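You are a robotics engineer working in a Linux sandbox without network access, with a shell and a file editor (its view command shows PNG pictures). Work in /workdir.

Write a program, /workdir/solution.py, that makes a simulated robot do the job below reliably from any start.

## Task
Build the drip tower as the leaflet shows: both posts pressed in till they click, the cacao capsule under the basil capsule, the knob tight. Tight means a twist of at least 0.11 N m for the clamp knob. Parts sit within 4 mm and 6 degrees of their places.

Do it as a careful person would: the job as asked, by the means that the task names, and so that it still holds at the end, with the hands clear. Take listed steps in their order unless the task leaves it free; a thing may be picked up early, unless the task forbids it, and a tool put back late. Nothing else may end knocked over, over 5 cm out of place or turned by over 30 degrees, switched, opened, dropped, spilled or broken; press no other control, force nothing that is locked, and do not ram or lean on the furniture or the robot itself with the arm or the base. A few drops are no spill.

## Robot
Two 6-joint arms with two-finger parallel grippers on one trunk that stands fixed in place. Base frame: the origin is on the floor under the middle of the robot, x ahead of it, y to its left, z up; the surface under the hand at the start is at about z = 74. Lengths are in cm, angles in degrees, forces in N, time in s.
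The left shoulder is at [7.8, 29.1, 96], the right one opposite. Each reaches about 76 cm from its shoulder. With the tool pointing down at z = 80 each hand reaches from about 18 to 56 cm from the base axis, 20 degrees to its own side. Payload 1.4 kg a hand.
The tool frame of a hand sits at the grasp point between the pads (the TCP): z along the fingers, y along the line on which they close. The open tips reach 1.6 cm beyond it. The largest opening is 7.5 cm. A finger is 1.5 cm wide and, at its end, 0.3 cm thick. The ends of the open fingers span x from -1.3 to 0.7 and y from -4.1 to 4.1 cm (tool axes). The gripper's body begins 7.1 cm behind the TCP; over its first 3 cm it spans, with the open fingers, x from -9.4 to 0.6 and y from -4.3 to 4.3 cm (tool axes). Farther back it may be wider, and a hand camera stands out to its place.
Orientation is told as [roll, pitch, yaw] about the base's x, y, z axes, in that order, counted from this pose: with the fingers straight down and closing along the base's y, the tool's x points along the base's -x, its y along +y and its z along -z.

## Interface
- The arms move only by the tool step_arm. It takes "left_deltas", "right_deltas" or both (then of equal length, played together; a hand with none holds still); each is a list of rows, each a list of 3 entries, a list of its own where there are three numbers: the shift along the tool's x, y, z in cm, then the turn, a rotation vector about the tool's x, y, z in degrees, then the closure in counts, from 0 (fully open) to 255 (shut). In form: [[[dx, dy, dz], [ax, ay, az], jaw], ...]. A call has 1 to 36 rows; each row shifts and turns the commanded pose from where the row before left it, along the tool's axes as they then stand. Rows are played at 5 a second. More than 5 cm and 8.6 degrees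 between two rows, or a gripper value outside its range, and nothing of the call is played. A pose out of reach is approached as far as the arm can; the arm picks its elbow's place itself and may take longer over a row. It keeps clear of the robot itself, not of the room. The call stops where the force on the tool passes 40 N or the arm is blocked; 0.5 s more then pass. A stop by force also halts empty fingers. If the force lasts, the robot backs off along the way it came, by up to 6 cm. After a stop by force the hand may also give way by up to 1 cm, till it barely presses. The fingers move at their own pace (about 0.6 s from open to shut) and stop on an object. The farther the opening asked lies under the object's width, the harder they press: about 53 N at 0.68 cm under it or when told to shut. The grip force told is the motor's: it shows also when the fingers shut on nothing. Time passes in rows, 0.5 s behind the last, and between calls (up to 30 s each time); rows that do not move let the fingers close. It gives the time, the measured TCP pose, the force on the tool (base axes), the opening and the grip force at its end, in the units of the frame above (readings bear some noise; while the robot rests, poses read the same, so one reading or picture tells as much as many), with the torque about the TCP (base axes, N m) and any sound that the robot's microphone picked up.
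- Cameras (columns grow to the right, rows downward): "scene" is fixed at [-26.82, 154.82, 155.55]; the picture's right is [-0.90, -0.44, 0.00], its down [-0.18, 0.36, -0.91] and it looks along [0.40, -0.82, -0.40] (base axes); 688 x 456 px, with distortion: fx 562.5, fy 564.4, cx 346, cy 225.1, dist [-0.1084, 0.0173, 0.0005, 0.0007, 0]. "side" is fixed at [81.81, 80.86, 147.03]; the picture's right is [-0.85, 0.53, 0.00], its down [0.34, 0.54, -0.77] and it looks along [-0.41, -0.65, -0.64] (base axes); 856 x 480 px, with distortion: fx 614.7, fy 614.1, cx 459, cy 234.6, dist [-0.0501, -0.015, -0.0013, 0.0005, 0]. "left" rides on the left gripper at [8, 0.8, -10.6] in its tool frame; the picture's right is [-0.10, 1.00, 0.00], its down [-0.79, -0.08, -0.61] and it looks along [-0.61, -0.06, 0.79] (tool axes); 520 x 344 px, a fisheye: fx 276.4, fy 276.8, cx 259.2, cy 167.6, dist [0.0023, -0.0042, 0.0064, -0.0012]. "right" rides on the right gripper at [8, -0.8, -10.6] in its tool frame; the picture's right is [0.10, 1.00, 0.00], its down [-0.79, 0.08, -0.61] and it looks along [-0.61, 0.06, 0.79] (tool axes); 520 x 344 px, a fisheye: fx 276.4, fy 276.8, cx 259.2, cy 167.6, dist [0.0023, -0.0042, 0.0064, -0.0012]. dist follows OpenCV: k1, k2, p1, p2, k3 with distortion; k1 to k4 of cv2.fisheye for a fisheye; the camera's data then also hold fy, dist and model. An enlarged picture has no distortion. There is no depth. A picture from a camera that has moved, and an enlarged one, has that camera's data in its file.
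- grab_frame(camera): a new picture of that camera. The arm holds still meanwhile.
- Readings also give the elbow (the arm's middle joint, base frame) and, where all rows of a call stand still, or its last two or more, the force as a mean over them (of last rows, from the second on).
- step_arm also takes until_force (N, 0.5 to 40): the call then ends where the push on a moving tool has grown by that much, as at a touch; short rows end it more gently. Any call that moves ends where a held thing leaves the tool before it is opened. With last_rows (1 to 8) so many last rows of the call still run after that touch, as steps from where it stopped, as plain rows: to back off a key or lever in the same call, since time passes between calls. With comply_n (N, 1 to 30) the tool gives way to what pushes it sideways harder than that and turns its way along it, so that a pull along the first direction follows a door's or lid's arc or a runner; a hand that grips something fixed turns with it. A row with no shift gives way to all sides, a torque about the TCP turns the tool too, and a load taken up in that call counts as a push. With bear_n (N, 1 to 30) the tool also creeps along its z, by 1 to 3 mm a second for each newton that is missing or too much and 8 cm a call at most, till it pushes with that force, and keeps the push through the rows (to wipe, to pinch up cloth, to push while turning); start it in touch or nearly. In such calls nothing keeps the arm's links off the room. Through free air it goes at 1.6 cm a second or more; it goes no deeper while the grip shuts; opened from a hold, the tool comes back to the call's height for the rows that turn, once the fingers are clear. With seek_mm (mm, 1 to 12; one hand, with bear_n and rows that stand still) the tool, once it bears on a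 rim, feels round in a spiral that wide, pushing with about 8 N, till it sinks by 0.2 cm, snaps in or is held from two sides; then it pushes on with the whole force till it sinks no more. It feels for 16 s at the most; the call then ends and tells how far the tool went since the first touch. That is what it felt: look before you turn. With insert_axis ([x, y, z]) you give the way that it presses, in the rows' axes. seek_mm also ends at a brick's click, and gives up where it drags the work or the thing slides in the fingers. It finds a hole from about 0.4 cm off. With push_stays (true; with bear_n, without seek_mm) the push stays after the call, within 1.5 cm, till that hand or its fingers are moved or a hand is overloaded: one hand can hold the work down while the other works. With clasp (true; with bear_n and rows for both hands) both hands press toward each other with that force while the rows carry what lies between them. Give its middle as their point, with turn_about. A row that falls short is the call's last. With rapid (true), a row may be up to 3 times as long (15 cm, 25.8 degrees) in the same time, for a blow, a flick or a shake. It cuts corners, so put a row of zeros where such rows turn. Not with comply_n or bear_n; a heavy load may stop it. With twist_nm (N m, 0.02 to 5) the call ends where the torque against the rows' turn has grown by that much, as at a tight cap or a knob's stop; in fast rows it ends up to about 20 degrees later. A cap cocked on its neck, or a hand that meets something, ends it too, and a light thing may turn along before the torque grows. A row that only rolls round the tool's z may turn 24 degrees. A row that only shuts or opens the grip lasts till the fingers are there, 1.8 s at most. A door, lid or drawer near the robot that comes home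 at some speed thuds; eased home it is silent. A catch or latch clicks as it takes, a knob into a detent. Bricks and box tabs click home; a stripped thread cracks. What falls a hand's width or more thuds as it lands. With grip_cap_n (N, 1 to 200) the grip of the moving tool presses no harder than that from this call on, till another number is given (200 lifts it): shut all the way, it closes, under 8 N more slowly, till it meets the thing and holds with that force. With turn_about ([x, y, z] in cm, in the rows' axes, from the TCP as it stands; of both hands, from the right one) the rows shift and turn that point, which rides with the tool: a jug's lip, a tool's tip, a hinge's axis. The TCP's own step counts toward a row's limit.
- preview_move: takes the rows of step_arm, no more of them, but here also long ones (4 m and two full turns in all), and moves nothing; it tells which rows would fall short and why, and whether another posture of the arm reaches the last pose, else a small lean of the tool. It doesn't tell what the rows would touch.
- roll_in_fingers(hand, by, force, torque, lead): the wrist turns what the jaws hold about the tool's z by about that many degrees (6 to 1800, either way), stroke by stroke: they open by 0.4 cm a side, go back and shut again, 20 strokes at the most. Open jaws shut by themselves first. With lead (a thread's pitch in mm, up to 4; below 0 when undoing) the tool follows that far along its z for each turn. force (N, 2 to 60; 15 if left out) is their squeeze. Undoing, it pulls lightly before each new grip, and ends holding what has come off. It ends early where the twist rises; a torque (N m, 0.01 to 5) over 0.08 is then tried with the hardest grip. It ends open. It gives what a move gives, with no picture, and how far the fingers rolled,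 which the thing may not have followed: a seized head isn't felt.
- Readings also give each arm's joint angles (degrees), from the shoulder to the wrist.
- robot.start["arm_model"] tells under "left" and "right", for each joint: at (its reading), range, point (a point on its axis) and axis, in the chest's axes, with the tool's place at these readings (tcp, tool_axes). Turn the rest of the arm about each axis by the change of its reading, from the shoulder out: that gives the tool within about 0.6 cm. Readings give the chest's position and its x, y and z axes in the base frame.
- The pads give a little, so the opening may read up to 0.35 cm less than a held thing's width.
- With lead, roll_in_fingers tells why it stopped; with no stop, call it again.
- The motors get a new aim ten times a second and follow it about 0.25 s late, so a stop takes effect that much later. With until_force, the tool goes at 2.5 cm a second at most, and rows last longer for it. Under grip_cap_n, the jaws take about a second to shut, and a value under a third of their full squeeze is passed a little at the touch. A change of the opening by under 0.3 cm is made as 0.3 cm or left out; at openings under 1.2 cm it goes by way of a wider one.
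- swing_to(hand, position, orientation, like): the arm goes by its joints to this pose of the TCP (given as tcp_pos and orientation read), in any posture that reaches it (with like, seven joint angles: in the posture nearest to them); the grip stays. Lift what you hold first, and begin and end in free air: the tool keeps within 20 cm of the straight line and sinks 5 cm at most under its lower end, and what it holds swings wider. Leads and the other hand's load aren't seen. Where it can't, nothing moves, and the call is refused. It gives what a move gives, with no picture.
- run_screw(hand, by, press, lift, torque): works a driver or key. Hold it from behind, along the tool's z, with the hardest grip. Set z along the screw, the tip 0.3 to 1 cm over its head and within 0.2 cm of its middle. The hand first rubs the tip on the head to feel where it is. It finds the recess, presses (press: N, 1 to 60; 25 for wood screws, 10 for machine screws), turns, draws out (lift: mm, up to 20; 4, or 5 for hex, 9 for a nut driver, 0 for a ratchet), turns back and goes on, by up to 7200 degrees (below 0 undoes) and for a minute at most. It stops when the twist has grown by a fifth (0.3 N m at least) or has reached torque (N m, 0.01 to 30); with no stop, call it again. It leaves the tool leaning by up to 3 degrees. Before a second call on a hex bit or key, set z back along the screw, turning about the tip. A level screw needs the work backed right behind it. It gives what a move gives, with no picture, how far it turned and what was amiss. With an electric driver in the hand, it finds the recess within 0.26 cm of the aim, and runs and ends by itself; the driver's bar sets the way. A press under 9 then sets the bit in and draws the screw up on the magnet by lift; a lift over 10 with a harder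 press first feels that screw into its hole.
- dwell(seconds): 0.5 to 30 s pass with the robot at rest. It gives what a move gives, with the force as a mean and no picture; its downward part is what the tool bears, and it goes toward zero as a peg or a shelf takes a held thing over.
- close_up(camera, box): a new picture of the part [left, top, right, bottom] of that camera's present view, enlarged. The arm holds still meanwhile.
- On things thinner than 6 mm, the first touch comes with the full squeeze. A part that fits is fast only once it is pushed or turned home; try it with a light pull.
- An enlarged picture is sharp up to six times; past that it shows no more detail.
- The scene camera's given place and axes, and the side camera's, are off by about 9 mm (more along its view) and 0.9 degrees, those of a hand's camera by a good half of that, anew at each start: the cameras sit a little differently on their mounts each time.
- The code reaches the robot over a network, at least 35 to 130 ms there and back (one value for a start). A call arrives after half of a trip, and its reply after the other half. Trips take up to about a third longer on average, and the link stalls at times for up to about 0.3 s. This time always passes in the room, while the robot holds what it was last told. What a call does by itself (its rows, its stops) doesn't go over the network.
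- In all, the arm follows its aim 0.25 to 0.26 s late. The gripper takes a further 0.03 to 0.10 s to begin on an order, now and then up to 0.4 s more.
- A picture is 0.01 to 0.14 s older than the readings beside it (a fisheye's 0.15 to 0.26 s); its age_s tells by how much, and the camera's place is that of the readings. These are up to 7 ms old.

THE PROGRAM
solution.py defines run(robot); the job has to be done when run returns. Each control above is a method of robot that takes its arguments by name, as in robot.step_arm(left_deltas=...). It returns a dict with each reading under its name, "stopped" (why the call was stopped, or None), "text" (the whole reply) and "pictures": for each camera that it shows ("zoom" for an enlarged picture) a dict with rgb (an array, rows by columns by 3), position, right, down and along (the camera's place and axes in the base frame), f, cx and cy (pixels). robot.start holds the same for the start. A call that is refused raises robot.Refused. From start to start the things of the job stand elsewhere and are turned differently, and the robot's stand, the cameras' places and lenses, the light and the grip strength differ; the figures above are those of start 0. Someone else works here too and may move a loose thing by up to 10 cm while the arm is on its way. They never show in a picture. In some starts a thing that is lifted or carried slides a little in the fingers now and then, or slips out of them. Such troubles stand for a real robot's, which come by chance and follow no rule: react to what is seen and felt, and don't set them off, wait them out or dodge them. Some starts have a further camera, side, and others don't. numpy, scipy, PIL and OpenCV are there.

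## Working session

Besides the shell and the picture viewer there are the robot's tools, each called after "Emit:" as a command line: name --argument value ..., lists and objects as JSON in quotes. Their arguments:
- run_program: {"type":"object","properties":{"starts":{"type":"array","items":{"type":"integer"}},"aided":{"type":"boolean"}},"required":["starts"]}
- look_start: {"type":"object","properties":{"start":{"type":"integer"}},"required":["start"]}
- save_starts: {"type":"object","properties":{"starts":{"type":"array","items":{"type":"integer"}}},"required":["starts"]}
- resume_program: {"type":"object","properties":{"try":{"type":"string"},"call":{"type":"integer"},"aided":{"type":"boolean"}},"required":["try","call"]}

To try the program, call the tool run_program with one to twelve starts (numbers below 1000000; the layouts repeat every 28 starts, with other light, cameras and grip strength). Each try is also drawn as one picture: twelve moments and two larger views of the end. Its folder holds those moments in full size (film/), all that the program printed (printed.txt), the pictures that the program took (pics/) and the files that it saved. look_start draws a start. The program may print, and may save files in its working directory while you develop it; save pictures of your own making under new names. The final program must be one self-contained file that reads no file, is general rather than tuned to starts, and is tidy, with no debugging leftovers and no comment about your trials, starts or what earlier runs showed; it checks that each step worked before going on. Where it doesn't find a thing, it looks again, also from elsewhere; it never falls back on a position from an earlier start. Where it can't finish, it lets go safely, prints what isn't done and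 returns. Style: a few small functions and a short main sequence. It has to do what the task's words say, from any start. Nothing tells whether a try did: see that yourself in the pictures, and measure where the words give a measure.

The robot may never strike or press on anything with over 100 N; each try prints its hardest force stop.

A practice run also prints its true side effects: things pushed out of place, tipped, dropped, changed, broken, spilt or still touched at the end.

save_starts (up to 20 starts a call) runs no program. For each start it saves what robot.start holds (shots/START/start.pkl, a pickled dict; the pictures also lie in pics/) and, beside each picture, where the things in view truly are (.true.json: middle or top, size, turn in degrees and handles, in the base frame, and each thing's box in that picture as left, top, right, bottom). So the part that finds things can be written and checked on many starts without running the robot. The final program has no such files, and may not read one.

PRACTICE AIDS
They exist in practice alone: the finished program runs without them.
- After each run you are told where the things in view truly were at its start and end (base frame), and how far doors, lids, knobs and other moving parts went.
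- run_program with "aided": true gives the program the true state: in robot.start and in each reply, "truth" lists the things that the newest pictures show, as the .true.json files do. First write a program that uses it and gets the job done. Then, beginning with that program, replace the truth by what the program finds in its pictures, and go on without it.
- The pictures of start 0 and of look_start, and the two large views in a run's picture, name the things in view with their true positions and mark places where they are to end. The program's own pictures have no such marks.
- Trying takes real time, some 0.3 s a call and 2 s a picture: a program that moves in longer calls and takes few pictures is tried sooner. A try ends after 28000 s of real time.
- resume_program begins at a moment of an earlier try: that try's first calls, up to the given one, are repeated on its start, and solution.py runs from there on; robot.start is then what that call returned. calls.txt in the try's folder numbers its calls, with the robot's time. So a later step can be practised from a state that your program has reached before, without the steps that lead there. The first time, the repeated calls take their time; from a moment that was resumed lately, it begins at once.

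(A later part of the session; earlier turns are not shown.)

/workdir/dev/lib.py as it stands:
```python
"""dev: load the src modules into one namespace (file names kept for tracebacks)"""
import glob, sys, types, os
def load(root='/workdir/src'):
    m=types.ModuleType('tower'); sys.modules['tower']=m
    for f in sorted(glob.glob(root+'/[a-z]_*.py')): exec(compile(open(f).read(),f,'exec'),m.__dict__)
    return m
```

```bash
cd /workdir/src; cat j_grasp.py k_handle.py l_base.py
```

```text
# ---------------------------------------------------------------- choosing grasps

def grip(z, width, x=0, azimuth=0, out=0):
    """How far down a part the fingertips go, and how wide it is there; its z stays in the hand's middle plane."""
    return shift(x, 0, z) @ turn(Z, azimuth) @ shift(y=out), width


def pinch(tilt):
    """The tool at a tilt, with the lowest point of its fingertips level with the origin."""
    return shift(z=.37 * np.abs(np.cos(tilt * DEG)) + .7 * np.abs(np.sin(tilt * DEG))) @ pointing(0, tilt) @ inv(PAD)


def arm_grips(neck):
    return [grip(.2, 1.7, neck, azimuth) for azimuth in (0, 180)] + [grip(.3, 3.1, 0, azimuth) for azimuth in (90, -90)]


def ring_grips(radius):
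    return [grip(.2, .73, ARM_REACH, azimuth, out) for azimuth in range(0, 360, 20) for out in (radius, -radius)
            if out * np.sin(azimuth * DEG) < 2]


GRIPS = {  # the squeeze and the grips
    FLASK: (25, [grip(2.1, 5.7), grip(5.5, 3.1)]), FUNNEL: (20, [grip(2, 4.9)]), GLASS: (25, [grip(4.85, 5.14)]),
    RESERVOIR: (25, [grip(4.55, 5.72), grip(5.55, 5.72)]), FILTER: (25, [grip(5.8, .5)]), CACAO: (15, [grip(.95, 4.28)]),
    BASIL: (15, [grip(.95, 4.28)]), SPREADER: (20, [grip(.75, 5.15)]), LID: (20, [grip(.75, 5.7)]),
    KNOB: (30, [grip(1.3, 3)]), NEEDLE: (20, [grip(6.8, 1.65)]), SMALL_ARM: (60, arm_grips(3.4)),
    LARGE_ARM: (60, arm_grips(3.2)), LONG_POST: (60, [grip(z, 2.7) for z in (6.4, 8.9, 11.4)]),
    SHORT_POST: (60, [grip(z, 2.7) for z in (5.4, 7.9)])}
ROUGH_GRIPS = {SMALL_ARM: ring_grips(3.1), LARGE_ARM: ring_grips(3.4)}  # good enough for a move on the table
TILTS = np.r_[-10:60:5, 60:121:10]
STAND_OFF = 7
Grasp = namedtuple('Grasp', 'cost arm T width')  # T is the tool's pose in the part's frame


def alike(shape):
    """The turns that leave a shape as it is."""
    return turn(Z, np.arange(shape.symmetry) * 360 / shape.symmetry)


def opening_for(width):
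    return min(max(width + 1.7, 2.6), FULL_OPENING)


def grasp_costs(arm, thing, P, grasps, width, rise, obstacles):
    """How awkward it is to take or leave the thing at P with each of the grasps; inf where it can't be done.

    Once the thing is in the hand, less room is asked for.
    """
    tools, spare = P @ grasps, -.3 if thing.holder else .15
    q = arm.joints_for(np.array([tools, tools @ shift(z=-3), tools @ shift(z=-STAND_OFF), shift(z=rise) @ tools]))
    room, costs = joint_room(q).min(0), np.full(grasps.shape[:-2], np.inf)
    usable = room > (.5 if thing.holder else 4)
    if usable.any():
        q = q[:, usable]
        balls = arm.balls(q, opening_for(width))
        gaps = clearance(balls, obstacles, False).min(0)
        if not thing.holder:
            gaps = np.minimum(gaps, 2 * clearance(balls[:3], [(thing.shape, P)], False).min(0))
        over_table = balls[0, ..., Z] - balls[0, ..., 3] - TABLE - .7 * (balls[0, ..., 3] > 0)
        free = (gaps > spare) & (over_table.min(-1) > spare - .1)
        costs[usable] = np.where(free, .5 / np.maximum(gaps, .1) + 12 / room[usable] + ((q[0, :, 4] - 90) / 50) ** 2
                                 + (q[0, :, 5] / 100) ** 2 + ((180 - lean(tools[usable]) - 15) / 35) ** 2, np.inf)
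    return costs


def rise_from(scene, thing, P):
    """How far the thing has to be lifted from P to come free."""
    heights = np.arange(2, 13)
    free = clearance(carry(shift(z=heights) @ P, as_balls(thing.shape.skin)), scene.furniture([thing])) > 1
    return heights[free.argmax()]


def ways_to_take(scene, thing, grips, obstacles, P=None):
    """The best grasp for each arm, grip and tilt by which the thing can be taken.

    Those that hide it from the camera, or were tried before, rank lower.
    """
    P = thing.pose if P is None else P
    ways, rise = [], rise_from(scene, thing, P)
    tilts = TILTS if lean(P) < 20 else np.r_[TILTS, -TILTS[TILTS > 10]]
    for arm, (place, width) in itertools.product(scene.arms, grips):
        grasps = alike(thing.shape) @ place @ pinch(tilts[:, None])
        costs = grasp_costs(arm, thing, P, grasps, width, rise, obstacles)
        eyes = (P @ grasps @ shift(z=-2.5) @ arm.mount.T)[costs < np.inf, :3, 3]
        costs[costs < np.inf] += 1.5 * hidden(eyes, apply(P, thing.shape.bounds[0]), [(*entry, 0) for entry in obstacles])
        for T in scene.tried:
            costs += 3 * (norm((P @ grasps - T) * [1, 1, 1, .2], axis=(2, 3)) < .6)
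        ways += [Grasp(row.min(), arm, T[row.argmin()], width) for row, T in zip(costs, grasps) if row.min() < np.inf]
    return sorted(ways, key=lambda way: way.cost)


def plan_transfer(scene, thing, ways, P, rise):
    """Of the ways to take the thing, the best one by which it can also be left at P, coming from rise above."""
    best, obstacles = Grasp(np.inf, None, None, 0), scene.furniture([thing])
    for way in ways:
        if way.cost < best.cost:
            cost = way.cost + grasp_costs(way.arm, thing, P, alike(thing.shape) @ way.T, way.width, rise, obstacles).min()
            best = min(best, way._replace(cost=cost), key=lambda plan: plan.cost)
    return best if best.arm else None


def best_turn(arm, thing, P, rise):
    """Of the turns that leave the held thing as it is, the one that suits the hand best at P."""
    turns = alike(thing.shape)
    costs = grasp_costs(arm, thing, P, turns @ inv(thing.T), arm.width, rise, arm.scene.furniture())
    if not np.isfinite(costs).any():
        raise Trouble(f'the {thing.name} cannot be set down as it is held')
    return turns[costs.argmin()]


def rest_places(scene, thing, keep_out):
    """Poses on free parts of the table, best first: near, roomy, upright, and turned the way the tower needs."""
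    spots = shift(*np.mgrid[34:53:3, -44:47:3].reshape(2, -1), TABLE)
    ways = [(abs(yaw) / 15, turn(Z, 180 + yaw)) for yaw in (range(-135, 136, 15) if thing.shape.symmetry == 1 else [0])]
    if thing.holder:
        ways += [(30, pointing(azimuth, 10) @ thing.T) for azimuth in (-40, 0, 40)]
    elif lean(thing.pose) > 10:
        level = turn(Z, -np.degrees(np.arctan2(thing.pose[Y, Z], thing.pose[X, Z]))) @ thing.pose
        ways += [(6 + abs(yaw) / 15, turn(Z, yaw) @ level) for yaw in range(-90, 91, 30)]
    places = []
    for cost, way in ways:
        poses = spots @ shift(*-apply(way, thing.shape.bounds[0])[:2], -apply(way, thing.shape.skin)[:, Z].min()) @ way
        balls = carry(poses, np.c_[thing.shape.skin, np.full(len(thing.shape.skin), 2)])
        gaps = 2 + clearance(balls, scene.furniture([thing]) + keep_out, False)
        radii = np.min([norm(spots[:, :2, 3] - arm.root.T[:2, 3], axis=1) for arm in scene.arms], 0)
        costs = cost + 12 / np.maximum(gaps, .1) + norm(spots[:, :3, 3] - thing.middle, axis=1) / 15 + np.abs(radii - 38) / 8
        costs += 20 * (balls[..., X].min(1) < 29)
        places += [(costs[i], poses[i]) for i in np.argsort(costs)[:25] if gaps[i] > 2]
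    return [P for _, P in sorted(places, key=lambda place: place[0])]


# ---------------------------------------------------------------- taking and leaving a part

SLIP = spread(.15, .15, 2, 2)


def sight(arm, thing, sigma):
    """A close look at a thing that may have moved by about sigma, and a wider one if it is not there nor hidden."""
    for wider in (False, True):
        thing.shake(sigma * (1 + 3 * wider))
        fit = look(arm, thing.middle, thing.shape.bounds[1] + 1.5 + 2 * wider, [thing], wider)[thing]
        if is_seen(thing, fit) or fit.count < 10:
            return
    raise Lost(thing)


def reach_for(thing, grasp):
    """Brings the open fingers round the thing."""
    arm = grasp.arm
    arm.scene.tried.append(thing.pose @ grasp.T)
    arm.other.park()
    arm.opening = opening_for(grasp.width)
    arm.travel(thing.pose @ grasp.T @ shift(z=-STAND_OFF))
    sight(arm, thing, spread(.15, .02, .3, 2) if lean(thing.pose) < 4 else SLIP)
    arm.aim(thing.pose @ grasp.T @ shift(z=-2.5), 1.5)
    sight(arm, thing, spread(.03, .01, .1, .3))
    arm.aim(thing.pose @ grasp.T @ shift(z=-.9), .6)
    arm.slide(thing.pose @ grasp.T, .4)


def close_on(thing, grasp, force):
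    grasp.arm.grip(force)
    if not -.5 < grasp.arm.width - grasp.width < .35:
        raise Lost(thing)


def take(thing, grasp):
    """Picks the thing up and lifts it free."""
    arm = grasp.arm
    reach_for(thing, grasp)
    close_on(thing, grasp, GRIPS[thing.name][0])
    thing.origin, arm.scene.clicked = thing.pose, False
    thing.put(thing.pose, spread(.1, .05, 1, 1.5), like=thing, holder=arm)
    lift_free(arm)
    sight(arm, thing, SLIP / 2)


def lift_free(arm):
    arm.slide(shift(z=rise_from(arm.scene, arm.held, arm.held.pose)) @ arm.pose, .7)


def let_go(arm, width):
    """Opens the hand and draws it back."""
    arm.relax()
    if thing := arm.held:
        thing.put(thing.pose, spread(.06, .06, .7, .7), like=thing)
    arm.set_opening(opening_for(width))
    ways = arm.pose @ shift(z=-np.arange(0, STAND_OFF + 1))
    arm.slide(ways[np.minimum.accumulate(joint_room(arm.joints_for(ways)) > 1).sum() - 1])


def lower(arm, P, up, most, least=3):
    """Lowers the held thing along up till it bears on P with the least force. Returns how far above P it stays.

    Where it sticks on the way, it is wiggled, and pressed with the most force at most.
    """
    thing, force, step = arm.held, 0, .4

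    def height():
        return (thing.pose - P)[:3, 3] @ up
    while force <= most and height() > -.6 and (height() > .25 or force < least):
        before = height()
        arm.slide(shift(*(before - step) * up) @ P @ inv(thing.T), .3, arm.load(P[:3, 3], -force * up))
        if force > 2 and before - height() < step / 2:
            arm.wiggle(thing.pose[:3, 3], .3 + force / 30, 3 * (thing.shape.symmetry < 24))
        stuck = before - height() < step / 2
        force, step = (force + 1.5, .3) if stuck else (max(force - 1.5, 0), np.clip(height(), .3, min(step + .1, 1)))
    return height()


def put_down(arm, P):
    """Sets the held thing down at P."""
    thing, rise = arm.held, rise_from(arm.scene, arm.held, P)
    P = P @ best_turn(arm, thing, P, rise + 1)
    arm.travel(shift(z=rise + 1) @ P @ inv(thing.T))
    with suppress(Lost):
        sight(arm, thing, SLIP)
    arm.aim(shift(z=rise - 1.2) @ P @ inv(thing.T), .6)
    lower(arm, P, UP, 3)
    let_go(arm, arm.width)
    sight(arm, thing, SLIP)


def put_back(arm):
    """Sets the held thing down where it came from, or else on a free place."""
    scene, thing = arm.scene, arm.held
    arm.relax()
    with suppress(Trouble):
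        lift_free(arm)
    arm.other.park()
    for P in [thing.origin] + rest_places(scene, thing, []):
        if plan_transfer(scene, thing, [Grasp(0, arm, inv(thing.T), arm.width)], P, rise_from(scene, thing, P) + 1):
            return put_down(arm, P)
    raise Trouble(f'there is no place for the {thing.name}')


def clear_hands(scene):
    """After a move that has failed, gets both hands empty and clear."""
    for arm in scene.arms:
        arm.rest(1)
        if arm.held and arm.width < .25:
            scene.forget(arm.held)
        if arm.held:
            put_back(arm)
        elif not arm.opening or arm.room(arm.q, scene.furniture()) < 1:
            let_go(arm, arm.width)


def set_aside(scene, thing, keep_out=()):
    """Moves a loose thing to a free and handy place on the table, or else a neighbour that is in the way."""
    grips = GRIPS[thing.name][1] + ROUGH_GRIPS.get(thing.name, [])
    ways = ways_to_take(scene, thing, grips, scene.furniture([thing]))
    for P in rest_places(scene, thing, list(keep_out))[:200] if ways else ():
        if grasp := plan_transfer(scene, thing, ways, P, 3):
            take(thing, grasp)
            return put_down(grasp.arm, P)
    for other in sorted(scene.loose([thing]), key=lambda other: norm(other.middle - thing.middle))[:3]:
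        if len(ways_to_take(scene, thing, grips, scene.furniture([thing, other]))) > len(ways):
            return set_aside(scene, other, [*keep_out, (Shape().solid(ring(9, -5), ring(9, 5)), shift(*thing.middle))])
    if apply(thing.pose, thing.shape.skin)[:, Z].max() > TABLE + 3.5:
        raise Trouble(f'the {thing.name} cannot be taken from where it is')
    pull_nearer(scene, thing, grips)


# ---------------------------------------------------------------- drawing the base into the reach of both arms

BASE_GOAL = np.array([39, -4, 180])
BASE_METRIC = np.array([1, 1, 9 * DEG])  # weighs x, y and yaw as friction does


def wall_holds(x, y, azimuth, width, tilts, cost):
    """Pinches of the wall between a hollow of the base and its outside, with the fingertips 0.6 cm down."""
    return [Grasp(cost + ((tilt - 10) / 25) ** 2, None, shift(x, y, 2.4) @ turn(Z, side) @ shift(-.7 * np.cos(2 * tilt * DEG))
                  @ pointing(0, tilt) @ shift(-.7, 0, -1.45), width) for side in (azimuth, azimuth + 180) for tilt in tilts]


BASE_HOLDS = wall_holds(8.25, 0, 90, 3.5, range(0, 41, 5), 1.5) + wall_holds(-7.86, 0, 90, 4.28, range(30, 51, 5), 4)
for edge in (1, -1):
    BASE_HOLDS += wall_holds(RECESS_X, 4.4 * edge, 0, 2.8, range(0, 41, 5), 1)
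    BASE_HOLDS += wall_holds(SOCKET_X, 3.26 * edge, 0, 5.08, range(30, 51, 5), 4)


def flat_pose(place):
    return shift(place[..., 0], place[..., 1], TABLE) @ turn(Z, place[..., 2])


def flat_place(thing):
    return np.r_[thing.pose[:2, 3], heading(thing.pose) % 360]


def base_gaps(places, thing):
    """How near the base comes to the thing at each of its places (x, y, yaw)."""
    points = apply(thing.pose, thing.shape.skin)
    local = apply(inv(flat_pose(places)), points[points[:, Z] < TABLE + 8][::2])
    return norm((np.abs(local[..., :2]) - [10, 5.8]).clip(0), axis=-1).min(-1)


def wear(ways, holds):
    """How much each cm of the ways loosens each of the holds. A slanted pinch bears little twist."""
    moves, tools = np.gradient(ways, axis=-2), np.array([hold.T for hold in holds])
    moves = apply(turn(Z, -ways[..., 2]), (moves / norm(moves * BASE_METRIC, axis=-1, keepdims=True))[..., None, :])[..., 0, :]
    torques = moves @ [tools[:, Y, 3], -tools[:, X, 3], np.full(len(holds), BASE_METRIC[2] ** 2 / DEG)]
    slants = np.clip((160 - lean(tools)) / 10, 0, 1)
    return .8 * slants + (torques / [hold.width for hold in holds] / (4 - 3.2 * slants)) ** 4


def plan_drag(scene):
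    """A way for the base (rows of x, y, yaw) that passes the racks, and the loose things that are in that way."""
    base, random = scene[BASE], np.random.default_rng(0)
    holds = [hold for hold in BASE_HOLDS if any(joint_room(arm.joints_for(base.pose @ hold.T)) > 6 for arm in scene.arms)]
    start, offsets = flat_place(base), random.uniform(-1, 1, (2500, 3)) * [2.5, 4, 12]
    goals = BASE_GOAL + offsets
    vias = start + (goals - start) * random.uniform(-.2, 1.2, goals.shape).clip(0, 1) + random.normal(0, [3, 5, 20], goals.shape)
    vias[:, 0] = vias[:, 0].clip(34, max(start[0], 45))
    ways = np.concatenate([np.linspace(start, vias, 10, False), np.linspace(vias, goals, 10)]).swapaxes(0, 1)
    steps = norm(np.gradient(ways, axis=1) * BASE_METRIC, axis=2)
    early = steps * np.exp(-steps.cumsum(1) / 8) / 8
    costs = steps.sum(1) / 22 + norm(offsets / [2.5, 4, 12], axis=1) / 2
    costs += (early[..., None] * wear(ways, holds or BASE_HOLDS) ** .5).sum(1).min(1)
    blocks = {}
    for thing in scene.known([base]):
        gaps = base_gaps(ways, thing)
        need = np.minimum(np.linspace(gaps[0, 0] - .3, gaps[0, 0] + 6, 20), np.r_[[2] * 19, 3])
        blocks[thing] = (gaps < need).any(1)
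        costs += blocks[thing] * (100 if thing not in scene.loose() else 3 if thing.name in (RESERVOIR, GLASS) else 1)
    best = costs.argmin()
    if costs[best] > 100:
        raise Trouble('there is no free way for the base')
    return ways[best], [thing for thing in blocks if blocks[thing][best]]


def fine(way):
    """The way in steps of at most 1 cm."""
    along = np.r_[0, norm(np.diff(way, axis=0) * BASE_METRIC, axis=1).cumsum()]
    return np.array([np.interp(np.linspace(0, along[-1], int(along[-1]) + 2), along, c) for c in way.T]).T


def plan_stroke(scene, way, without=()):
    """The hold by which the base can follow most of the way, and that part of the way."""
    plans, way, obstacles = [], fine(way), scene.furniture([scene[BASE], *without])
    for arm, (hold, worn) in itertools.product(scene.arms, zip(BASE_HOLDS, wear(way, BASE_HOLDS).cumsum(0).T)):
        tools = flat_pose(way[:max(np.sum(worn < 14), 5)]) @ hold.T
        q = arm.joints_for(np.array([tools[0] @ shift(z=-5), shift(z=1.2) @ tools[0], *tools]))
        usable = np.minimum.accumulate(joint_room(q) > np.arange(len(q)).clip(3, 10))
        if usable[2]:
            usable[usable] = clearance(arm.balls(q[usable], opening_for(hold.width)), obstacles) > 1
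            count = np.minimum.accumulate(usable).sum() - 2
            if count >= min(4, len(way)):
                cost = hold.cost + 10 / joint_room(q[2]) + worn[count - 1] / count
                plans.append((min(count, 25) / cost, hold._replace(arm=arm), way[:count]))
    return max(plans, key=lambda plan: plan[0], default=[0])[1:]


def draw_along(base, hold, way):
    """Draws the held base along the way, a centimetre at a time, with no more force than it takes."""
    arm, force = hold.arm, 6
    for _ in range(len(way) + 12):
        place = flat_place(base)
        move = way[min(norm((way - place) * BASE_METRIC, axis=1).argmin() + 3, len(way) - 1)] - place
        length = norm(move * BASE_METRIC)
        if length < 1 or force > 26 or abs(arm.width - hold.width) > .6 or abs(base.pose[Z, 3] - TABLE) > .8:
            return
        x, y, torque = force * move / length * BASE_METRIC ** 2 / [1, 1, DEG]
        load = arm.load(base.middle, (x, y, 0), (0, 0, torque)) + arm.load(arm.pose[:3, 3], (0, 0, -3 - .15 * force))
        arm.push(flat_pose(place + move / length) @ inv(base.T), load)
        force += np.clip(2.5 - 2.5 * norm((flat_place(base) - place) * BASE_METRIC), -2, 2)


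def drag(base, hold, way):
    """Pinches the base by a wall and draws it along the way."""
    arm = hold.arm
    arm.other.park()
    arm.opening = hold.width + 1.1
    arm.travel(base.pose @ hold.T @ shift(z=-5))
    sight(arm, base, spread(.15, 0, 0, 1))
    arm.aim(shift(z=1.2) @ base.pose @ hold.T)
    arm.push(shift(z=-.2) @ base.pose @ hold.T, arm.load(arm.pose[:3, 3], (0, 0, -4)), .3)
    arm.grip(60)
    base.put(base.pose, spread(.1, 0, 0, 1), like=base, holder=arm)
    with suppress(Trouble):
        draw_along(base, hold, way)
    arm.relax()
    base.put(flat_pose(flat_place(base)), spread(.7, 0, 0, 5))
    let_go(arm, hold.width)
    sight(arm, base, spread(.3, 0, 0, 2))


def base_is_near(scene):
    return (np.abs(flat_place(scene[BASE]) - BASE_GOAL) < [4, 6, 17]).all()


def bring_base_nearer(scene):
    """One move toward having the base in place: a thing out of its way, a stroke, or a thing out of the hand's way."""
    base, (way, blockers) = scene[BASE], plan_drag(scene)
    swept = [(base.shape, T) for T in flat_pose(way[::-2])]
    if blockers:
        return set_aside(scene, min(blockers, key=lambda thing: thing.middle[X]), swept)
    if plan := plan_stroke(scene, way):
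        return drag(base, *plan)
    nearest = min(scene.loose(), key=lambda thing: (not plan_stroke(scene, way, [thing]), norm(thing.middle - base.middle)))
    set_aside(scene, nearest, swept + [(base.shape, shift(-20) @ base.pose)])
```

```bash
cd /workdir/src; cat l_pull.py m_build.py z_main.py
```

```text
# ---------------------------------------------------------------- pulling a flat thing nearer with the shut fingertips

TIP_CORNERS = corners(1.4, .56, 1.47)


def fingertip(T):
    """The lowest point of the shut fingertips."""
    points = apply(T, TIP_CORNERS)
    weights = np.exp(-(points[..., Z:] - points[..., Z:].min(-2, keepdims=True)) / .05)
    return (points * weights).sum(-2) / weights.sum(-2)


def touches():
    """Tool poses, also rolled ones, with the shut fingertips resting on the origin."""
    azimuths, tilts, rolls = (a.ravel() for a in np.mgrid[-90:91:10, 10:71:5, -100:101:25])
    tools = pointing(azimuths, tilts) @ turn(Z, rolls)
    return shift(*-fingertip(tools).T) @ tools


def catches(thing, direction):
    """Where the fingertips can catch the thing: each point, the way from there to the touch, and the longest stroke."""
    if thing.name in (SMALL_ARM, LARGE_ARM) and lean(thing.pose) < 10:
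        return [(apply(thing.pose, np.array([ARM_REACH, 0, .3])) + 1.1 * direction, 0, 6)]
    skin = apply(thing.pose, thing.shape.skin)
    edge = np.r_[thing.middle[:2], TABLE + .6] - ((thing.middle - skin) @ direction).max() * direction
    hole = np.r_[thing.middle[:2], skin[:, Z].max()] - .3 * direction
    return [(edge - gap * direction, gap, 6) for gap in (1, 2.3)] + [(hole, 0, 2)]


def plan_pull(scene, thing, move):
    """How the fingertips can make most of the move: its worth, the arm, the tool's pose and the stroke."""
    direction, plans = move / norm(move), []
    for arm, (point, gap, longest) in itertools.product(scene.arms, catches(thing, direction)):
        starts = shift(*point) @ touches()
        tools = shift(*np.outer(direction, np.arange(round(min(norm(move), longest)) + 1)))[:, None] @ starts
        q = arm.joints_for(np.concatenate([tools[:1] @ shift(z=-5), shift(z=1.2) @ tools[:1], tools]))
        usable = np.minimum.accumulate(joint_room(q) > 3)
        if gap and usable[2].any():
            usable[2, usable[2]] = clearance(arm.balls(q[2, usable[2]], 0), [(thing.shape, thing.pose)], False) > .1
        if usable[4].any():
            balls = arm.balls(q[usable], 0)
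            over_table = (balls[..., Z] - balls[..., 3] - TABLE - .8 * (balls[..., 3] > 0)).min(-1)
            usable[usable] = (clearance(balls, scene.furniture([thing]), False) > .8) & (over_table > 0)
            lengths = np.minimum.accumulate(usable).sum(0) - 3
            worth = lengths * (lengths > 1) / (1 + ((180 - lean(starts)) / 50) ** 2 + 4 / joint_room(q[2]).clip(1))
            plans.append((worth.max(), arm, starts[worth.argmax()], (lengths[worth.argmax()] + gap) * direction))
    return max(plans, key=lambda plan: plan[0], default=[0])


def pull(thing, arm, T, move):
    """Lays the fingertips into or behind the thing and draws them by move, with no more force than it takes."""
    offset, direction, force, gone = T[:3, 3] - thing.middle, move / norm(move), 0, 0
    arm.other.park()
    arm.opening = 0
    arm.travel(T @ shift(z=-5))
    sight(arm, thing, spread(.15, .02, .3, 1))
    T = pose(T[:3, :3], thing.middle + offset)
    start, press = fingertip(T), 3 * (fingertip(T)[Z] > TABLE + .9)
    arm.aim(shift(z=1.2) @ T)
    arm.push(T, arm.load(start, (0, 0, -press)), .3)
    for _ in range(16):
        load = arm.load(fingertip(arm.pose), force * direction - [0, 0, press + .2 * force])
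        arm.push(shift(*min(gone + 1, norm(move)) * direction) @ T, load, 1.5)
        before, made = gone, fingertip(arm.pose) - start
        gone = max(made @ direction, gone)
        force = max(force + np.clip(2.5 - 3 * (gone - before), -2, 2), 0)
        if gone > norm(move) - .5 or force > 10 or abs(made[Z]) > .9:
            break
    arm.relax()
    arm.slide(shift(z=2) @ arm.pose)
    arm.opening = FULL_OPENING
    arm.slide(arm.pose @ shift(z=-5))
    thing.T = shift(*.7 * gone * direction) @ thing.T
    sight(arm, thing, spread(.3 + gone / 6, 0, 0, 2 + gone))


def pull_nearer(scene, thing, grips):
    """Slides a flat thing toward where it can be taken."""
    obstacles, options = scene.furniture([thing]), []
    for azimuth in np.radians(range(90, 271, 15)):
        moves = np.outer(np.arange(13), [np.cos(azimuth), np.sin(azimuth), 0])
        poses = shift(*moves.T) @ thing.pose
        gaps = clearance(carry(poses, as_balls(thing.shape.skin)), obstacles, False)
        for length in range(3, np.minimum.accumulate(gaps >= min(gaps[0], 1.2)).sum(), 3):
            ways = ways_to_take(scene, thing, grips, obstacles, poses[length])
            distance = min(norm((poses[length] - arm.root.T)[:2, 3]) for arm in scene.arms)
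            options.append((min([12] + [way.cost for way in ways]) + length / 6 + distance / 4, moves[length]))
    for _, move in sorted(options, key=lambda option: option[0]):
        worth, *plan = plan_pull(scene, thing, move)
        if worth > 0:
            return pull(thing, *plan)
    raise Trouble(f'the {thing.name} is out of reach')


# ---------------------------------------------------------------- building the tower

# x and z: the seat on the support; entry and release: how far over its seat the part begins to go in, and is let go
Step = namedtuple('Step', 'name support x z entry release')
LEAFLET = [
    Step(FLASK, BASE, RECESS_X, 2.4, .6, 0), Step(FUNNEL, FLASK, 0, 5.6, .9, 0),
    Step(LONG_POST, BASE, SOCKET_X, .94, 2.06, 0), Step(SMALL_ARM, LONG_POST, 0, 13.57, 1.62, 0),
    Step(SHORT_POST, LONG_POST, 0, 13.2, 2, 0), Step(GLASS, SMALL_ARM, ARM_REACH, -2.42, 2.5, 0),
    Step(FILTER, GLASS, 0, 1.3, 5.6, 0), Step(CACAO, FILTER, 0, .44, 6.8, 4.55), Step(BASIL, FILTER, 0, 2.58, 4.67, 2.4),
    Step(SPREADER, GLASS, 0, 6.3, 2.15, 0), Step(LARGE_ARM, SHORT_POST, 0, 10.35, 1.45, 0),
    Step(KNOB, SHORT_POST, 0, 11.94, 1.15, .7), Step(RESERVOIR, LARGE_ARM, ARM_REACH, -2.22, 2.3, 0),
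    Step(LID, RESERVOIR, 0, 6.8, .6, 0), Step(NEEDLE, LID, 0, -4.8, 6.4, 0)]
UNFASTENED = {LONG_POST: .9, SHORT_POST: .9, KNOB: .9}  # how high these may stand till they are pressed or screwed home
HOVER = .45
SUPPORTS = {step.name: step.support for step in LEAFLET}
ROUND_PLAY, POST_PLAY, ARM_PLAY = spread(.05, .02, .25, 0), spread(.02, .02, .3, .5), spread(.03, .03, 1, 1.5)
PLAYS = {BASE: spread(.05, 0, 0, .3), LONG_POST: POST_PLAY, SHORT_POST: POST_PLAY, SMALL_ARM: ARM_PLAY, LARGE_ARM: ARM_PLAY}


def stack(name):
    """The part and all that bears it, down to the base."""
    return [name] + (stack(SUPPORTS[name]) if name in SUPPORTS else [])


def jostle(scene, names, much=1):
    """Each of these parts of the tower may have shifted in its seat, along with all that it bears."""
    for name in names:
        load = [part for part in (scene[BASE], *scene.built) if name in stack(part.name)]
        scene.belief.shake(load, scene[name].pose, much * PLAYS.get(name, ROUND_PLAY))


def seat(scene, step):
    """Where the part belongs: on its support, and turned as the base is."""
    support = scene[step.support]
    if support.shape.symmetry > 4:
        return support.pose @ turn(Z, heading(scene[BASE].pose) - heading(support.pose)) @ shift(step.x, 0, step.z)
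    turns = support.pose @ alike(support.shape)
    return turns[np.abs(wrap(heading(turns) - heading(scene[BASE].pose))).argmin()] @ shift(step.x, 0, step.z)


def mouth(scene, step):
    return (seat(scene, step) @ shift(z=step.entry))[:3, 3]


def in_seat(scene, step, high=0):
    thing = scene[step.name]
    miss = inv(seat(scene, step)) @ thing.pose
    turned = thing.shape.symmetry < 24 and abs(wrap(heading(miss), 360 / thing.shape.symmetry)) > 6
    return norm(miss[:2, 3]) < .4 and abs(miss[Z, 3]) < .35 + high and lean(miss) < 6 and not turned


def stands_in_seat(scene, step):
    """Whether the part is in its seat, but for being pressed or screwed home."""
    return in_seat(scene, step, UNFASTENED.get(step.name, 0))


def look_from_both_sides(scene, step, point, thorough=False):
    """Returns whether the part showed, and whether its support did or else the parts that hide the support."""
    part, support = scene[step.name], scene[step.support]
    looks = [look(arm, point, 5, [support, part], thorough) for arm in scene.arms]
    seen = {thing for fits in looks for thing in fits if is_seen(thing, fits[thing])}
    covered = all(fits[support].count < 25 for fits in looks) and not seen.isdisjoint(scene.built)
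    return part in seen, support in seen or covered


def line_up(arm, step, spin):
    """Brings the held part right over its seat, by looking from both sides."""
    scene, thing, doubt = arm.scene, arm.held, SLIP
    for attempt in range(5):
        thing.shake(doubt)
        jostle(scene, stack(step.support), doubt[0] / SLIP[0])
        seen = look_from_both_sides(scene, step, mouth(scene, step) + [0, 0, 1], bool(doubt[0] > SLIP[0]))
        if not all(seen) and doubt[0] > SLIP[0]:
            raise Lost(scene[step.support] if seen[0] else thing)
        doubt = SLIP / 6 if all(seen) else 4 * SLIP
        P = seat(scene, step) @ shift(z=step.entry + HOVER) @ spin
        miss = between(thing.pose, P)
        if all(seen) and attempt and norm(miss[:2]) < .08 and norm(miss[3:]) < 1.5 * DEG:
            return
        if all(seen):
            arm.drop_to(P @ inv(thing.T), thing.T[:3, 3])


def insert(arm, step):
    """Sets the held part into its seat; where it catches on the rim, lifts it and lines it up anew."""
    scene, thing = arm.scene, arm.held
    rise = rise_from(scene, thing, seat(scene, step))
    spin = best_turn(arm, thing, seat(scene, step) @ shift(z=step.release), rise + .5 - step.release)
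    arm.travel(seat(scene, step) @ shift(z=rise + .5) @ spin @ inv(thing.T))
    arm.aim(seat(scene, step) @ shift(z=step.entry + 1.2) @ spin @ inv(thing.T), .5)
    point = mouth(scene, step)
    arm.other.opening = FULL_OPENING
    arm.other.travel(viewpoint(arm.other, point, [thing, scene[step.support]], [point - arm.camera[:3, 3]]))
    is_post = thing.shape.symmetry == 4
    for _ in range(4):
        line_up(arm, step, spin)
        P = seat(scene, step) @ shift(z=step.release) @ spin
        if lower(arm, P, P[:3, Z], 12 if is_post else 6, 0 if step.name in CAPSULES else 3) < (1.1 if is_post else .4):
            return
        arm.slide(P @ shift(z=step.entry + 1.2 - step.release) @ inv(thing.T), .5)
    raise Trouble(f'the {thing.name} does not go in')


def shows_at_seat(scene, step, P):
    """Looks for the part at about P; if it does not show in its seat, also from other places."""
    thing, support, sights = scene[step.name], scene[step.support], []
    place, doubt = inv(support.pose) @ P, spread(.1, .2, 1.5, 1.5) / (1 + (step.name in CAPSULES))
    for attempt in (1, 2, 3):
        jostle(scene, stack(step.support), attempt)
        thing.put(support.pose @ place, attempt * doubt, like=support)
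        if look_from_both_sides(scene, step, thing.middle)[0] and (attempt == 3 or stands_in_seat(scene, step)):
            return True
        for arm in scene.arms if attempt < 3 else ():
            sights.append(thing.middle - arm.camera[:3, 3])
            with suppress(Trouble):
                arm.travel(viewpoint(arm, thing.middle, [thing], sights, tilt=15))
    scene.forget(thing)
    return False


def carry_to_seat(scene, step):
    """Sets the part into its seat, or first moves it to where it can be taken in the right way."""
    thing = scene[step.name]
    ways = ways_to_take(scene, thing, GRIPS[step.name][1], scene.furniture([thing]))
    P = seat(scene, step)
    grasp = plan_transfer(scene, thing, ways, P @ shift(z=step.release), rise_from(scene, thing, P) + 1 - step.release)
    if not ways and norm((thing.pose - P)[:3, 3]) < 1.5:
        raise Lost(thing)
    if not grasp:
        return set_aside(scene, thing)
    take(thing, grasp)
    insert(grasp.arm, step)
    let_go(grasp.arm, grasp.width)
    if not shows_at_seat(scene, step, seat(scene, step) if step.name in CAPSULES else thing.pose):
        raise Lost(thing)


def press_home(scene, step):
    """Takes the post that stands in its socket and presses it down, harder and harder, till it clicks."""
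    post = scene[step.name]
    ways = ways_to_take(scene, post, GRIPS[step.name][1], scene.furniture([post]))
    if not ways:
        raise Trouble(f'the {post.name} cannot be reached')
    arm = ways[0].arm
    reach_for(post, ways[0])
    close_on(post, ways[0], 60)
    arm.relax()
    for force in range(9, 40, 3):
        if not scene.clicked:
            arm.push(arm.pose, arm.load(post.middle, -force * post.pose[:3, Z]), .5)
    let_go(arm, ways[0].width)
    sight(arm, post, spread(.1, .2, 1, 1))
    if not scene.clicked:
        raise Trouble(f'the {post.name} does not click')


KNOB_HOLD = shift(z=1.14) @ pinch(45)
KNOB_WIDTH, KNOB_PITCH, KNOB_SQUEEZE, KNOB_TWIST = 3, .125, 40, .22


def widest_swing(scene, knob):
    """The arm that can swing farthest round the knob, and the ends of that swing as turns of KNOB_HOLD."""
    angles, swings = np.arange(-150, 151, 2) - heading(knob.pose), []
    for arm in scene.arms:
        q = arm.joints_for(knob.pose @ turn(Z, angles) @ KNOB_HOLD)
        usable = joint_room(q) > 8
        usable[usable] = clearance(arm.balls(q[usable], opening_for(KNOB_WIDTH)), scene.furniture([knob])) > .3
        swings.append((arm, angles[usable]))
    arm, angles = max(swings, key=lambda swing: len(swing[1]))
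    if len(angles) < 15:
        raise Trouble('the knob cannot be reached')
    return arm, angles[0], angles[-1]


def swing(arm, knob, start, end, press=0, **options):
    """Swings the hand round the knob. Returns the turn at which it got to, and whether the twist stopped it."""
    q = arm.reach(knob.pose @ turn(Z, start + (end - start) * eased(abs(end - start) / 6)) @ KNOB_HOLD)
    try:
        arm.play(q + arm.load(knob.middle, (0, 0, -press), q=q), **options)
    except Stopped as stop:
        if 'torque' not in str(stop):
            raise
        return end + wrap(heading(inv(knob.pose) @ arm.pose @ inv(KNOB_HOLD)) - end), True
    return end, False


def screw_tight(scene, step):
    """Turns the knob down its stud, stroke by stroke, till it resists three strokes running."""
    knob, resisted = scene[KNOB], 0
    arm, low, high = widest_swing(scene, knob)
    angle = (low + high) / 2
    grasp = Grasp(0, arm, turn(Z, angle) @ KNOB_HOLD, KNOB_WIDTH)
    reach_for(knob, grasp)
    for _ in range(int(3600 / (high - low))):
        start, _ = swing(arm, knob, angle, (low + high) / 2 if resisted else high)
        close_on(knob, grasp, KNOB_SQUEEZE)
        angle, stopped = swing(arm, knob, start, low, 3, twist_nm=KNOB_TWIST)
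        arm.relax()
        arm.set_opening(opening_for(KNOB_WIDTH))
        gap = (inv(seat(scene, step)) @ knob.pose)[Z, 3]
        knob.T = knob.T @ shift(z=-np.clip(gap, 0, KNOB_PITCH * (start - angle) / 360))
        resisted = resisted + 1 if stopped else 0
        if resisted == 3:
            break
    swing(arm, knob, angle, (low + high) / 2)
    let_go(arm, KNOB_WIDTH)
    sight(arm, knob, spread(.05, .3, 1, 1))
    if resisted < 3:
        raise Trouble('the knob does not get tight')


# ---------------------------------------------------------------- the job

def explore(scene):
    """Surveys the table, and searches for what has not shown."""
    for stray in (0, 1, 1):
        if not scene[BASE].known:
            learn_scene(scene, survey_all(scene, stray))
    if not scene[BASE].known:
        raise Trouble('the base cannot be found')
    for thing in sorted(scene.things.values(), key=lambda thing: thing.name not in RACKED):
        with suppress(Trouble):
            if not thing.known:
                search(scene, thing)


def find_again(scene, step, thing):
    """A part that was lost over its seat may have fallen in."""
    P = seat(scene, step) @ shift(z=step.release * (step.name == KNOB))
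    if not (thing.name == step.name and norm((thing.pose - P)[:2, 3]) < 3 and shows_at_seat(scene, step, P)):
        scene.lost = None
        search(scene, thing)


def advance(scene, step):
    """Makes the next move toward having this step of the leaflet done."""
    thing = scene[step.name]
    if missing := [other for other in (scene[BASE], scene.lost, thing) if other and not other.known]:
        return find_again(scene, step, missing[0])
    if not scene.built and not base_is_near(scene):
        return bring_base_nearer(scene)
    if not stands_in_seat(scene, step):
        return carry_to_seat(scene, step)
    if step.name == KNOB:
        screw_tight(scene, step)
    elif step.name in UNFASTENED and not scene.clicked:
        press_home(scene, step)
    if in_seat(scene, step):
        scene.built.append(thing)
        if thing.shape.symmetry > 4:
            thing.put(seat(scene, step), ROUND_PLAY, like=scene[step.support])


def persist(scene, step):
    """Goes on till the step is done, and gets the hands clear after each move that fails."""
    failures, failed = 0, False
    for _ in range(40):
        try:
            clear_hands(scene) if failed else advance(scene, step)
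            failed = False
        except Trouble as trouble:
            print(f'{step.name}: {trouble}')
            failures, failed = failures + 1, True
            if isinstance(trouble, Lost) and not trouble.thing.holder and trouble.thing not in scene.built:
                scene.forget(trouble.thing)
        if scene[step.name] in scene.built:
            return
        if failures > 8:
            break
    raise Trouble(f'the {step.name} could not be built in')


def build(scene):
    for step in LEAFLET[len(scene.built):]:
        persist(scene, step)


def withdraw(scene):
    """Leaves both hands empty and clear of the tower."""
    with suppress(Trouble):
        clear_hands(scene)
    for arm in scene.arms:
        with suppress(Trouble):
            if arm.held:
                lower(arm, shift(z=TABLE - apply(arm.held.pose, arm.held.shape.skin)[:, Z].min()) @ arm.held.pose, UP, 3)
        with suppress(Trouble):
            if not arm.opening:
                let_go(arm, arm.width)
            arm.park()


def run(robot):
    scene = Scene()
    for name in ('left', 'right'):
        Arm(robot, scene, name)
    try:
        explore(scene)
        build(scene)
    except Trouble as trouble:
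        print(f'Giving up, as {trouble}. Not done:', ', '.join(step.name for step in LEAFLET[len(scene.built):]))
    withdraw(scene)
```

```bash
cd /workdir/dev; cat harness.py view.py lg ed.py; cat t31.py; ls ../runs | tail -30
```

```text
"""dev: runs the src program with a trace and checkpoints"""
import os; os.environ['OMP_NUM_THREADS']=os.environ['OPENBLAS_NUM_THREADS']='1'
import resource,sys,glob,pickle,time,traceback,json,shutil,re,numpy as np
import lib,rec
np.set_printoptions(precision=2,suppress=True,linewidth=220,legacy='1.25')
CFG=json.load(open('/workdir/dev/cfg.json'))
def save(sc,path):
    R=sc.arms[0].robot
    for a in sc.arms: a.robot=None
    pickle.dump(sc,open(path,'wb'))
    for a in sc.arms: a.robot=R
def restore(m,path,robot):
    sc=pickle.load(open(path,'rb'))
    for a in sc.arms: a.robot=robot
    for t in sc.things.values(): t.shape=m.SHAPES[t.name]; t.__dict__.setdefault('origin',None); t.__dict__.setdefault('hunch',(0,None))
    for a in sc.arms: a.__dict__.setdefault('sent',m.links(a.side,a.command)[6])
    for k,v in dict(tried=[],clicked=False,lost=None).items(): sc.__dict__.setdefault(k,v)
    return sc
def instrument(m,robot,S,out,checkpoints=True):
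    def say(*a): print(f"{robot.n+S['n0']:4d}",' '*S['depth'],*a,file=out,flush=True); S['t']=robot.last.get('t',S['t'])
    m.say=say
    def short(x):
        if isinstance(x,(m.Thing,m.Arm,m.Step)): return x.name
        if isinstance(x,m.Grasp): return f'{x.arm.name} tilt{180-m.lean(x.T):.0f} cost{x.cost:.1f}'
        if isinstance(x,float): return f'{x:.2f}'
        return ''
    def trace(owner,name,after=None,before=None,quiet=False):
        if not hasattr(owner,name): return
        f=getattr(owner,name)
        def w(*a,**k):
            if before: before(*a)
            if not quiet: say(name,*filter(None,map(short,a)))
            S['depth']+=1
            try: r=f(*a,**k)
            except m.Trouble as e:
                if not getattr(e,'told',0): say('!!',type(e).__name__,e); e.told=1
                raise
            finally: S['depth']-=1
            try:
                if after: after(r,*a,**(k if name=='slide' else {}))
            except Exception as e: say('trace error',name,repr(e))
            return r
        setattr(owner,name,w)
    def ck(sc,*a):
        if not any(x.held for x in sc.arms) and S['depth']==0:
            if 't' not in robot.last: sc.arms[0].rest(.5)
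            if checkpoints: save(sc,f"ck_{robot.n+S['n0']}_{robot.last['t']:.1f}.pkl")
    def true(th):
        t=robot.truth.get(th.name)
        return f"true {t['centre']} yaw{t['yaw']} tilt{t['tilt']} z{t['foot_top_z']}" if t and CFG.get('truth') else ''
    def on_look(r,arm,p,rad,first=(),*x): say(' look',arm.name,*[f'{t.name.split()[-1][:4]}:{f.score:.2f}/{f.count}' for t,f in r.items() if f.count>=10 or t in first])
    def on_play(r,arm,*a):
        r=robot.last; extra=[l for l in r['text'].split('\n') if not re.match(r'(t:|left|right|chest|stops so far)',l)]
        if extra: say(' TEXT',extra)
    def on_slide(r,arm,T,step=1,load=0):
        r=robot.last
        if np.any(load): say(' push',m.between(arm.pose,T)*[1,1,1,57,57,57],'F',r[arm.name+'_wrist_force'],'w',arm.width,f'z {arm.pose[2,3]:.2f}',(f'foot {arm.held.pose[:3,3]} lean {m.lean(arm.held.pose):.1f}' if arm.held else ''))
    def on_seated(r,sc,st,*a):
        th=sc[st.name]; d=m.inv(m.seat(sc,st))@th.pose; say(' seated',th.name,r,d[:3,3],f'lean {m.lean(d):.1f} yaw {m.heading(d):.1f} z {th.pose[2,3]:.2f}',true(th))
    def on_learn(r,sc,*a): say('missing',[(t.name,round(t.hunch[0],2),t.hunch[0] and t.hunch[1][:3,3].round()) for t in sc.things.values() if not t.known],'leaning',[(t.name,round(m.lean(t.T))) for t in sc.known() if m.lean(t.T)>4])
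    trace(m,'advance',before=ck)
    for n in('search','set_aside','put_down','put_back','clear_hands','insert','let_go','line_up','pull_nearer','survey_all','search_round'): trace(m,n)
    for n in('press_home','screw_tight'): trace(m,n,after=on_seated)
    trace(m,'swing',after=lambda r,a,k,s,e,*x:x and say(f' swing {s:.0f}->{r[0]:.0f} {r[1]}',m.between(k.pose@m.turn(2,r[0]),a.pose@m.inv(m.KNOB_HOLD))*[1,1,1,57,57,57],robot.last[a.name+'_moment'],true(k)),quiet=True)
    trace(m,'search_views',after=on_learn,quiet=True)
    trace(m,'take',after=lambda r,th,g:say(' held',f'w {g.arm.width} f {g.arm.squeeze}',m.between(m.inv(g.T),th.T)*[1,1,1,57,57,57]))
    trace(m,'drag',after=lambda r,b,h,w:say(' base',b.pose[:2,3],f'{m.heading(b.pose):.0f}','wanted',w[-1],true(b)))
    trace(m,'lower',after=lambda r,a,P,*x:say(f' lowered to {r:.2f}',(a.held.pose-P)[:2,3],true(a.held)),quiet=True)
    trace(m.Arm,'wiggle',after=lambda r,a,*x:say(f' wiggle -> z {a.pose[2,3]:.2f}',a.held.pose[:3,3]),quiet=True)
    trace(m.Arm,'drop_to',before=lambda a,T,tip:S.update(d=m.apply(T,tip)-m.apply(a.pose,tip),k=robot.n),after=lambda r,a,T,tip:say(' drop',S['d'],'x',robot.n-S['k'],'->',m.apply(T,tip)-m.apply(a.pose,tip)),quiet=True)
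    trace(m,'look',after=on_look,quiet=True); trace(m,'shows_at_seat',after=on_seated,quiet=True); trace(m,'learn_scene',after=on_learn,quiet=True)
    looks=open(S.get('looks','looks.pkl'),'wb')
    def on_watch(r,sc,arm,p,things,tries=0):
        if p is S.get('snap'):
            back=m.inv(arm.camera); pickle.dump(dict(n=robot.n+S['n0'],i=robot.n,arm=arm.name,poses={t.name:back@t.pose for t in sc.known()},held={t.name for t in sc.known() if t.holder},
                arms=[(a is arm,a.width,back@a.pose,back@a.frames(a.q)[1:4]) for a in sc.arms],fits={t.name:(f.score,f.count) for t,f in r.items()}),looks); looks.flush()
    trace(m.Arm,'snap',after=lambda r,*a:S.update(snap=r.picture),quiet=True); trace(m,'look',after=lambda r,arm,*a:on_watch(r,arm.scene,arm,S['snap'],0),quiet=True)
    trace(m.Arm,'play',after=on_play,quiet=True); trace(m.Arm,'slide',after=on_slide,quiet=True); trace(m.Arm,'push',after=lambda r,a,T,load,*x:on_slide(r,a,T,1,load),quiet=True)
def begin(m,robot,S):
    if not robot.start['t']:
        sc=m.Scene(); [m.Arm(robot,sc,n) for n in('left','right')]; return sc
    dt=lambda f:abs(float(f.split('_')[-1][:-4])-robot.start['t'])
    for f in sorted([f for f in sorted(glob.glob("/workdir/runs/*/ck_*.pkl"),reverse=True) if dt(f)<10],key=lambda f:round(dt(f))):
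        sc=restore(m,f,robot); q=[a.q for a in sc.arms]
        for a in sc.arms: a.read(robot.start)
        if np.abs(np.subtract(q,[a.q for a in sc.arms])).max()<1: S['n0']=int(os.path.basename(f).split('_')[1]); return sc
    raise SystemExit('no checkpoint')
def job(m,sc):
    try:
        if not sc[m.BASE].known: m.explore(sc)
        m.build(sc)
    finally: m.withdraw(sc)
def run(robot):
    shutil.copytree('/workdir/src','src',dirs_exist_ok=True); m=lib.load(os.path.abspath('src')); robot=rec.Recorder(robot); S=dict(depth=0,n0=0,t=0); t0=time.time()
    sc=begin(m,robot,S); instrument(m,robot,S,open('log.txt','w'))
    if CFG.get('stop'): m.LEAFLET[:]=m.LEAFLET[:CFG['stop']]
    try:
        if CFG.get('extra'): exec(open('/workdir/dev/'+CFG['extra']).read(),{**m.__dict__,'sc':sc,'robot':robot,'m':m})
        else: job(m,sc)
        print('finished')
    except Exception as e: m.say(traceback.format_exc()); print('ended:',repr(e))
    print(len(sc.built),'built; calls',robot.n,f'wall {time.time()-t0:.0f} cpu {time.process_time():.0f} MB {resource.getrusage(0).ru_maxrss//1000}'); save(sc,'end.pkl')
"""dev: view.py run call.. : overlays the present shapes on the looks at those calls (RAW=1: no overlay; FIT=name: refit first; K scale; C columns)"""
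import os,sys,glob,cv2,pickle,numpy as np
import harness as H, lib, rec
def folder(run): return sorted(glob.glob('/workdir/runs/'+run+'*'))[0]
def replay(run,extra=None,src=None,log='/dev/null',looks='/dev/null',at=0,hook=None):
    run=folder(run); m=lib.load(src or run+'/src'); R=rec.Replay(run); S=dict(depth=0,n0=0,t=0,looks=looks)
    if R.start['t']: sc=H.begin(m,R,S)
    if at or not R.start['t']:
        n,f=[c for c in sorted((int(os.path.basename(f).split('_')[1]),f) for f in glob.glob(run+'/ck_*')) if c[0]<=at or not at][-1 if at else 0]
        R.n=n-S['n0']; R.last=R.log[R.n][2]; sc=H.restore(m,f,R)
    H.instrument(m,R,S,open(log,'w'),False)
    if hook: hook(m,sc,lambda:R.n+S['n0'])
    try: exec(open('/workdir/dev/'+extra).read(),{**m.__dict__,'sc':sc,'robot':R,'m':m}) if extra else m.build(sc)
    except (rec.End,m.Trouble) as e: print('replay:',repr(e))
    return m,sc
def looks(m,run,want=None):
    run=folder(run); f=open(run+'/looks.pkl','rb'); L=rec.calls(run); out={}
    while True:
        try: d=pickle.load(f)
        except EOFError: return out
        if (want is None or want(d)) and L[d['i']][2].get('pictures'):
            d['picture']=m.as_picture(next(iter(rec.unpack(L[d['i']][2])['pictures'].values()))); out[d['n']]=d
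def screens(m,d,but):
    s=[(m.SHAPES[n],T,.04) for n,T in d['poses'].items() if n!=but]
    for own,w,T,F in d['arms']: s+=[(m.gripper_shape(round(w,1)),T,.12)]+([] if own else [(m.CAMERA_BOOM,T,.12)]+[(a,b,.12) for a,b in zip(m.LIMBS,F)])
    return s
def draw(m,d,k=1,only=None,raw=False,shape=None):
    p=d['picture']; im=cv2.resize((255*(p.rgb[:,:,::-1]/255)**.8).astype(np.uint8),None,fx=k,fy=k,interpolation=cv2.INTER_CUBIC)
    for n,T in () if raw else d['poses'].items():
        if only and n!=only: continue
        sh=shape or m.SHAPES[n]; P,_=m.visible_edges(p,sh,T,screens(m,d,n)+[(sh,T,-.03)])
        for x,y in p.pixels(m.apply(T,P)): cv2.circle(im,(int((x*k+(k-1)/2)*16),int((y*k+(k-1)/2)*16)),18,(255,0,255),-1,cv2.LINE_AA,4)
    cv2.putText(im,str(d['n']),(3,14),0,.5,(255,0,0)); return im
def sheet(ims,cols,path='/workdir/tmp/a.png'):
    h,w=max(i.shape[0] for i in ims),max(i.shape[1] for i in ims); ims=[cv2.copyMakeBorder(i,0,h-i.shape[0],0,w-i.shape[1],0) for i in ims]; ims+=[ims[0]*0]*(-len(ims)%cols)
    cv2.imwrite(path,np.vstack([np.hstack(ims[i:i+cols]) for i in range(0,len(ims),cols)]))
if __name__=='__main__':
    m=lib.load(); want=list(map(int,sys.argv[2:])); D=looks(m,sys.argv[1],lambda d:d['n'] in want)
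    sheet([draw(m,D[n],float(os.environ.get('K',1)),raw=os.environ.get('RAW')) for n in want if n in D],min(len(D),int(os.environ.get('C',3))))
#!/bin/bash
# lg RUN [from] [to]: the trace without tracebacks
grep -E '^ *[0-9]+ ' /workdir/runs/$1/log.txt | grep -v "TEXT \['stops" | awk -v a=${2:-0} -v b=${3:-99999} '$1>=a&&$1<=b' | sed -E 's/ +/ /g; s/\[ /[/g; s/ \]/]/g; s/\b0\./\./g' | cut -c1-${W:-190}
import re
def sub(f,a,b):
    s=open('/workdir/src/'+f).read(); assert s.count(a)==1,(f,a,s.count(a)); open('/workdir/src/'+f,'w').write(s.replace(a,b))
def func(f,name,new):
    s=open('/workdir/src/'+f).read(); m=re.search(r'^( *)def '+name+r'\(.*?(?=\n\n\1\S|\n\n\n|\Z)',s,re.S|re.M); assert m,name
    open('/workdir/src/'+f,'w').write((s[:m.start()]+new.strip('\n')+('\n' if m.end()==len(s) else '')+s[m.end():]).replace('\n\n\n\n\n','\n\n').replace('\n\n\n\n','\n\n'))
from off import *
sc,ALL=pickle.load(open('/workdir/tmp/sunk.pkl','rb'))
for t in sc.things.values(): t.shape=SHAPES[t.name]
g=sc[GLASS]; print('last',g.middle); ims=[]
for views in (ALL[0],ALL[2]):
    best=[]
    for x in np.arange(62,74,2):
      for y in np.arange(22,32,2):
        for z in(0,-1.2,-2.4):
          with sc.belief.trial():
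            g.put(shift(x,y,74+z),spread(1,.6,4,0)); v=views[3]
            with v: f=sc.fit(v.arm,v.picture,g); best.append((f.score*(f.count>40),v.arm.camera@f.T))
    best.sort(key=lambda b:-b[0]); print([(round(s,2),T[:3,3].round(1),round(lean(T))) for s,T in best[:4]])
    g.put(best[0][1],spread(.5,.5,4,0))
    for v in views[3:]+views:
        with v: f=sc.watch(v.arm,v.picture,[g])[g]; print(round(f.score,2),f.count,g.pose[:3,3],round(lean(g.pose),1)); g.shake(spread(.1,.03,1,0))
        if v.picture.fisheye is None and len(ims)%3!=9: ims.append(overlay(sc,v,1,[g]))
sheet(ims[2:5]+ims[7:],3)
023_start33
023_start34
023_start35
023_start37
023_start38
023_start40
023_start47
024_start37
025_start20
025_start21
025_start22
025_start23
025_start24
025_start25
025_start26
025_start27
025_start63
026_start23
026_start24
026_start27
026_start36
026_start38
026_start43
026_start44
026_start46
026_start63
027_start27
027_start36
027_start38
027_start44
```

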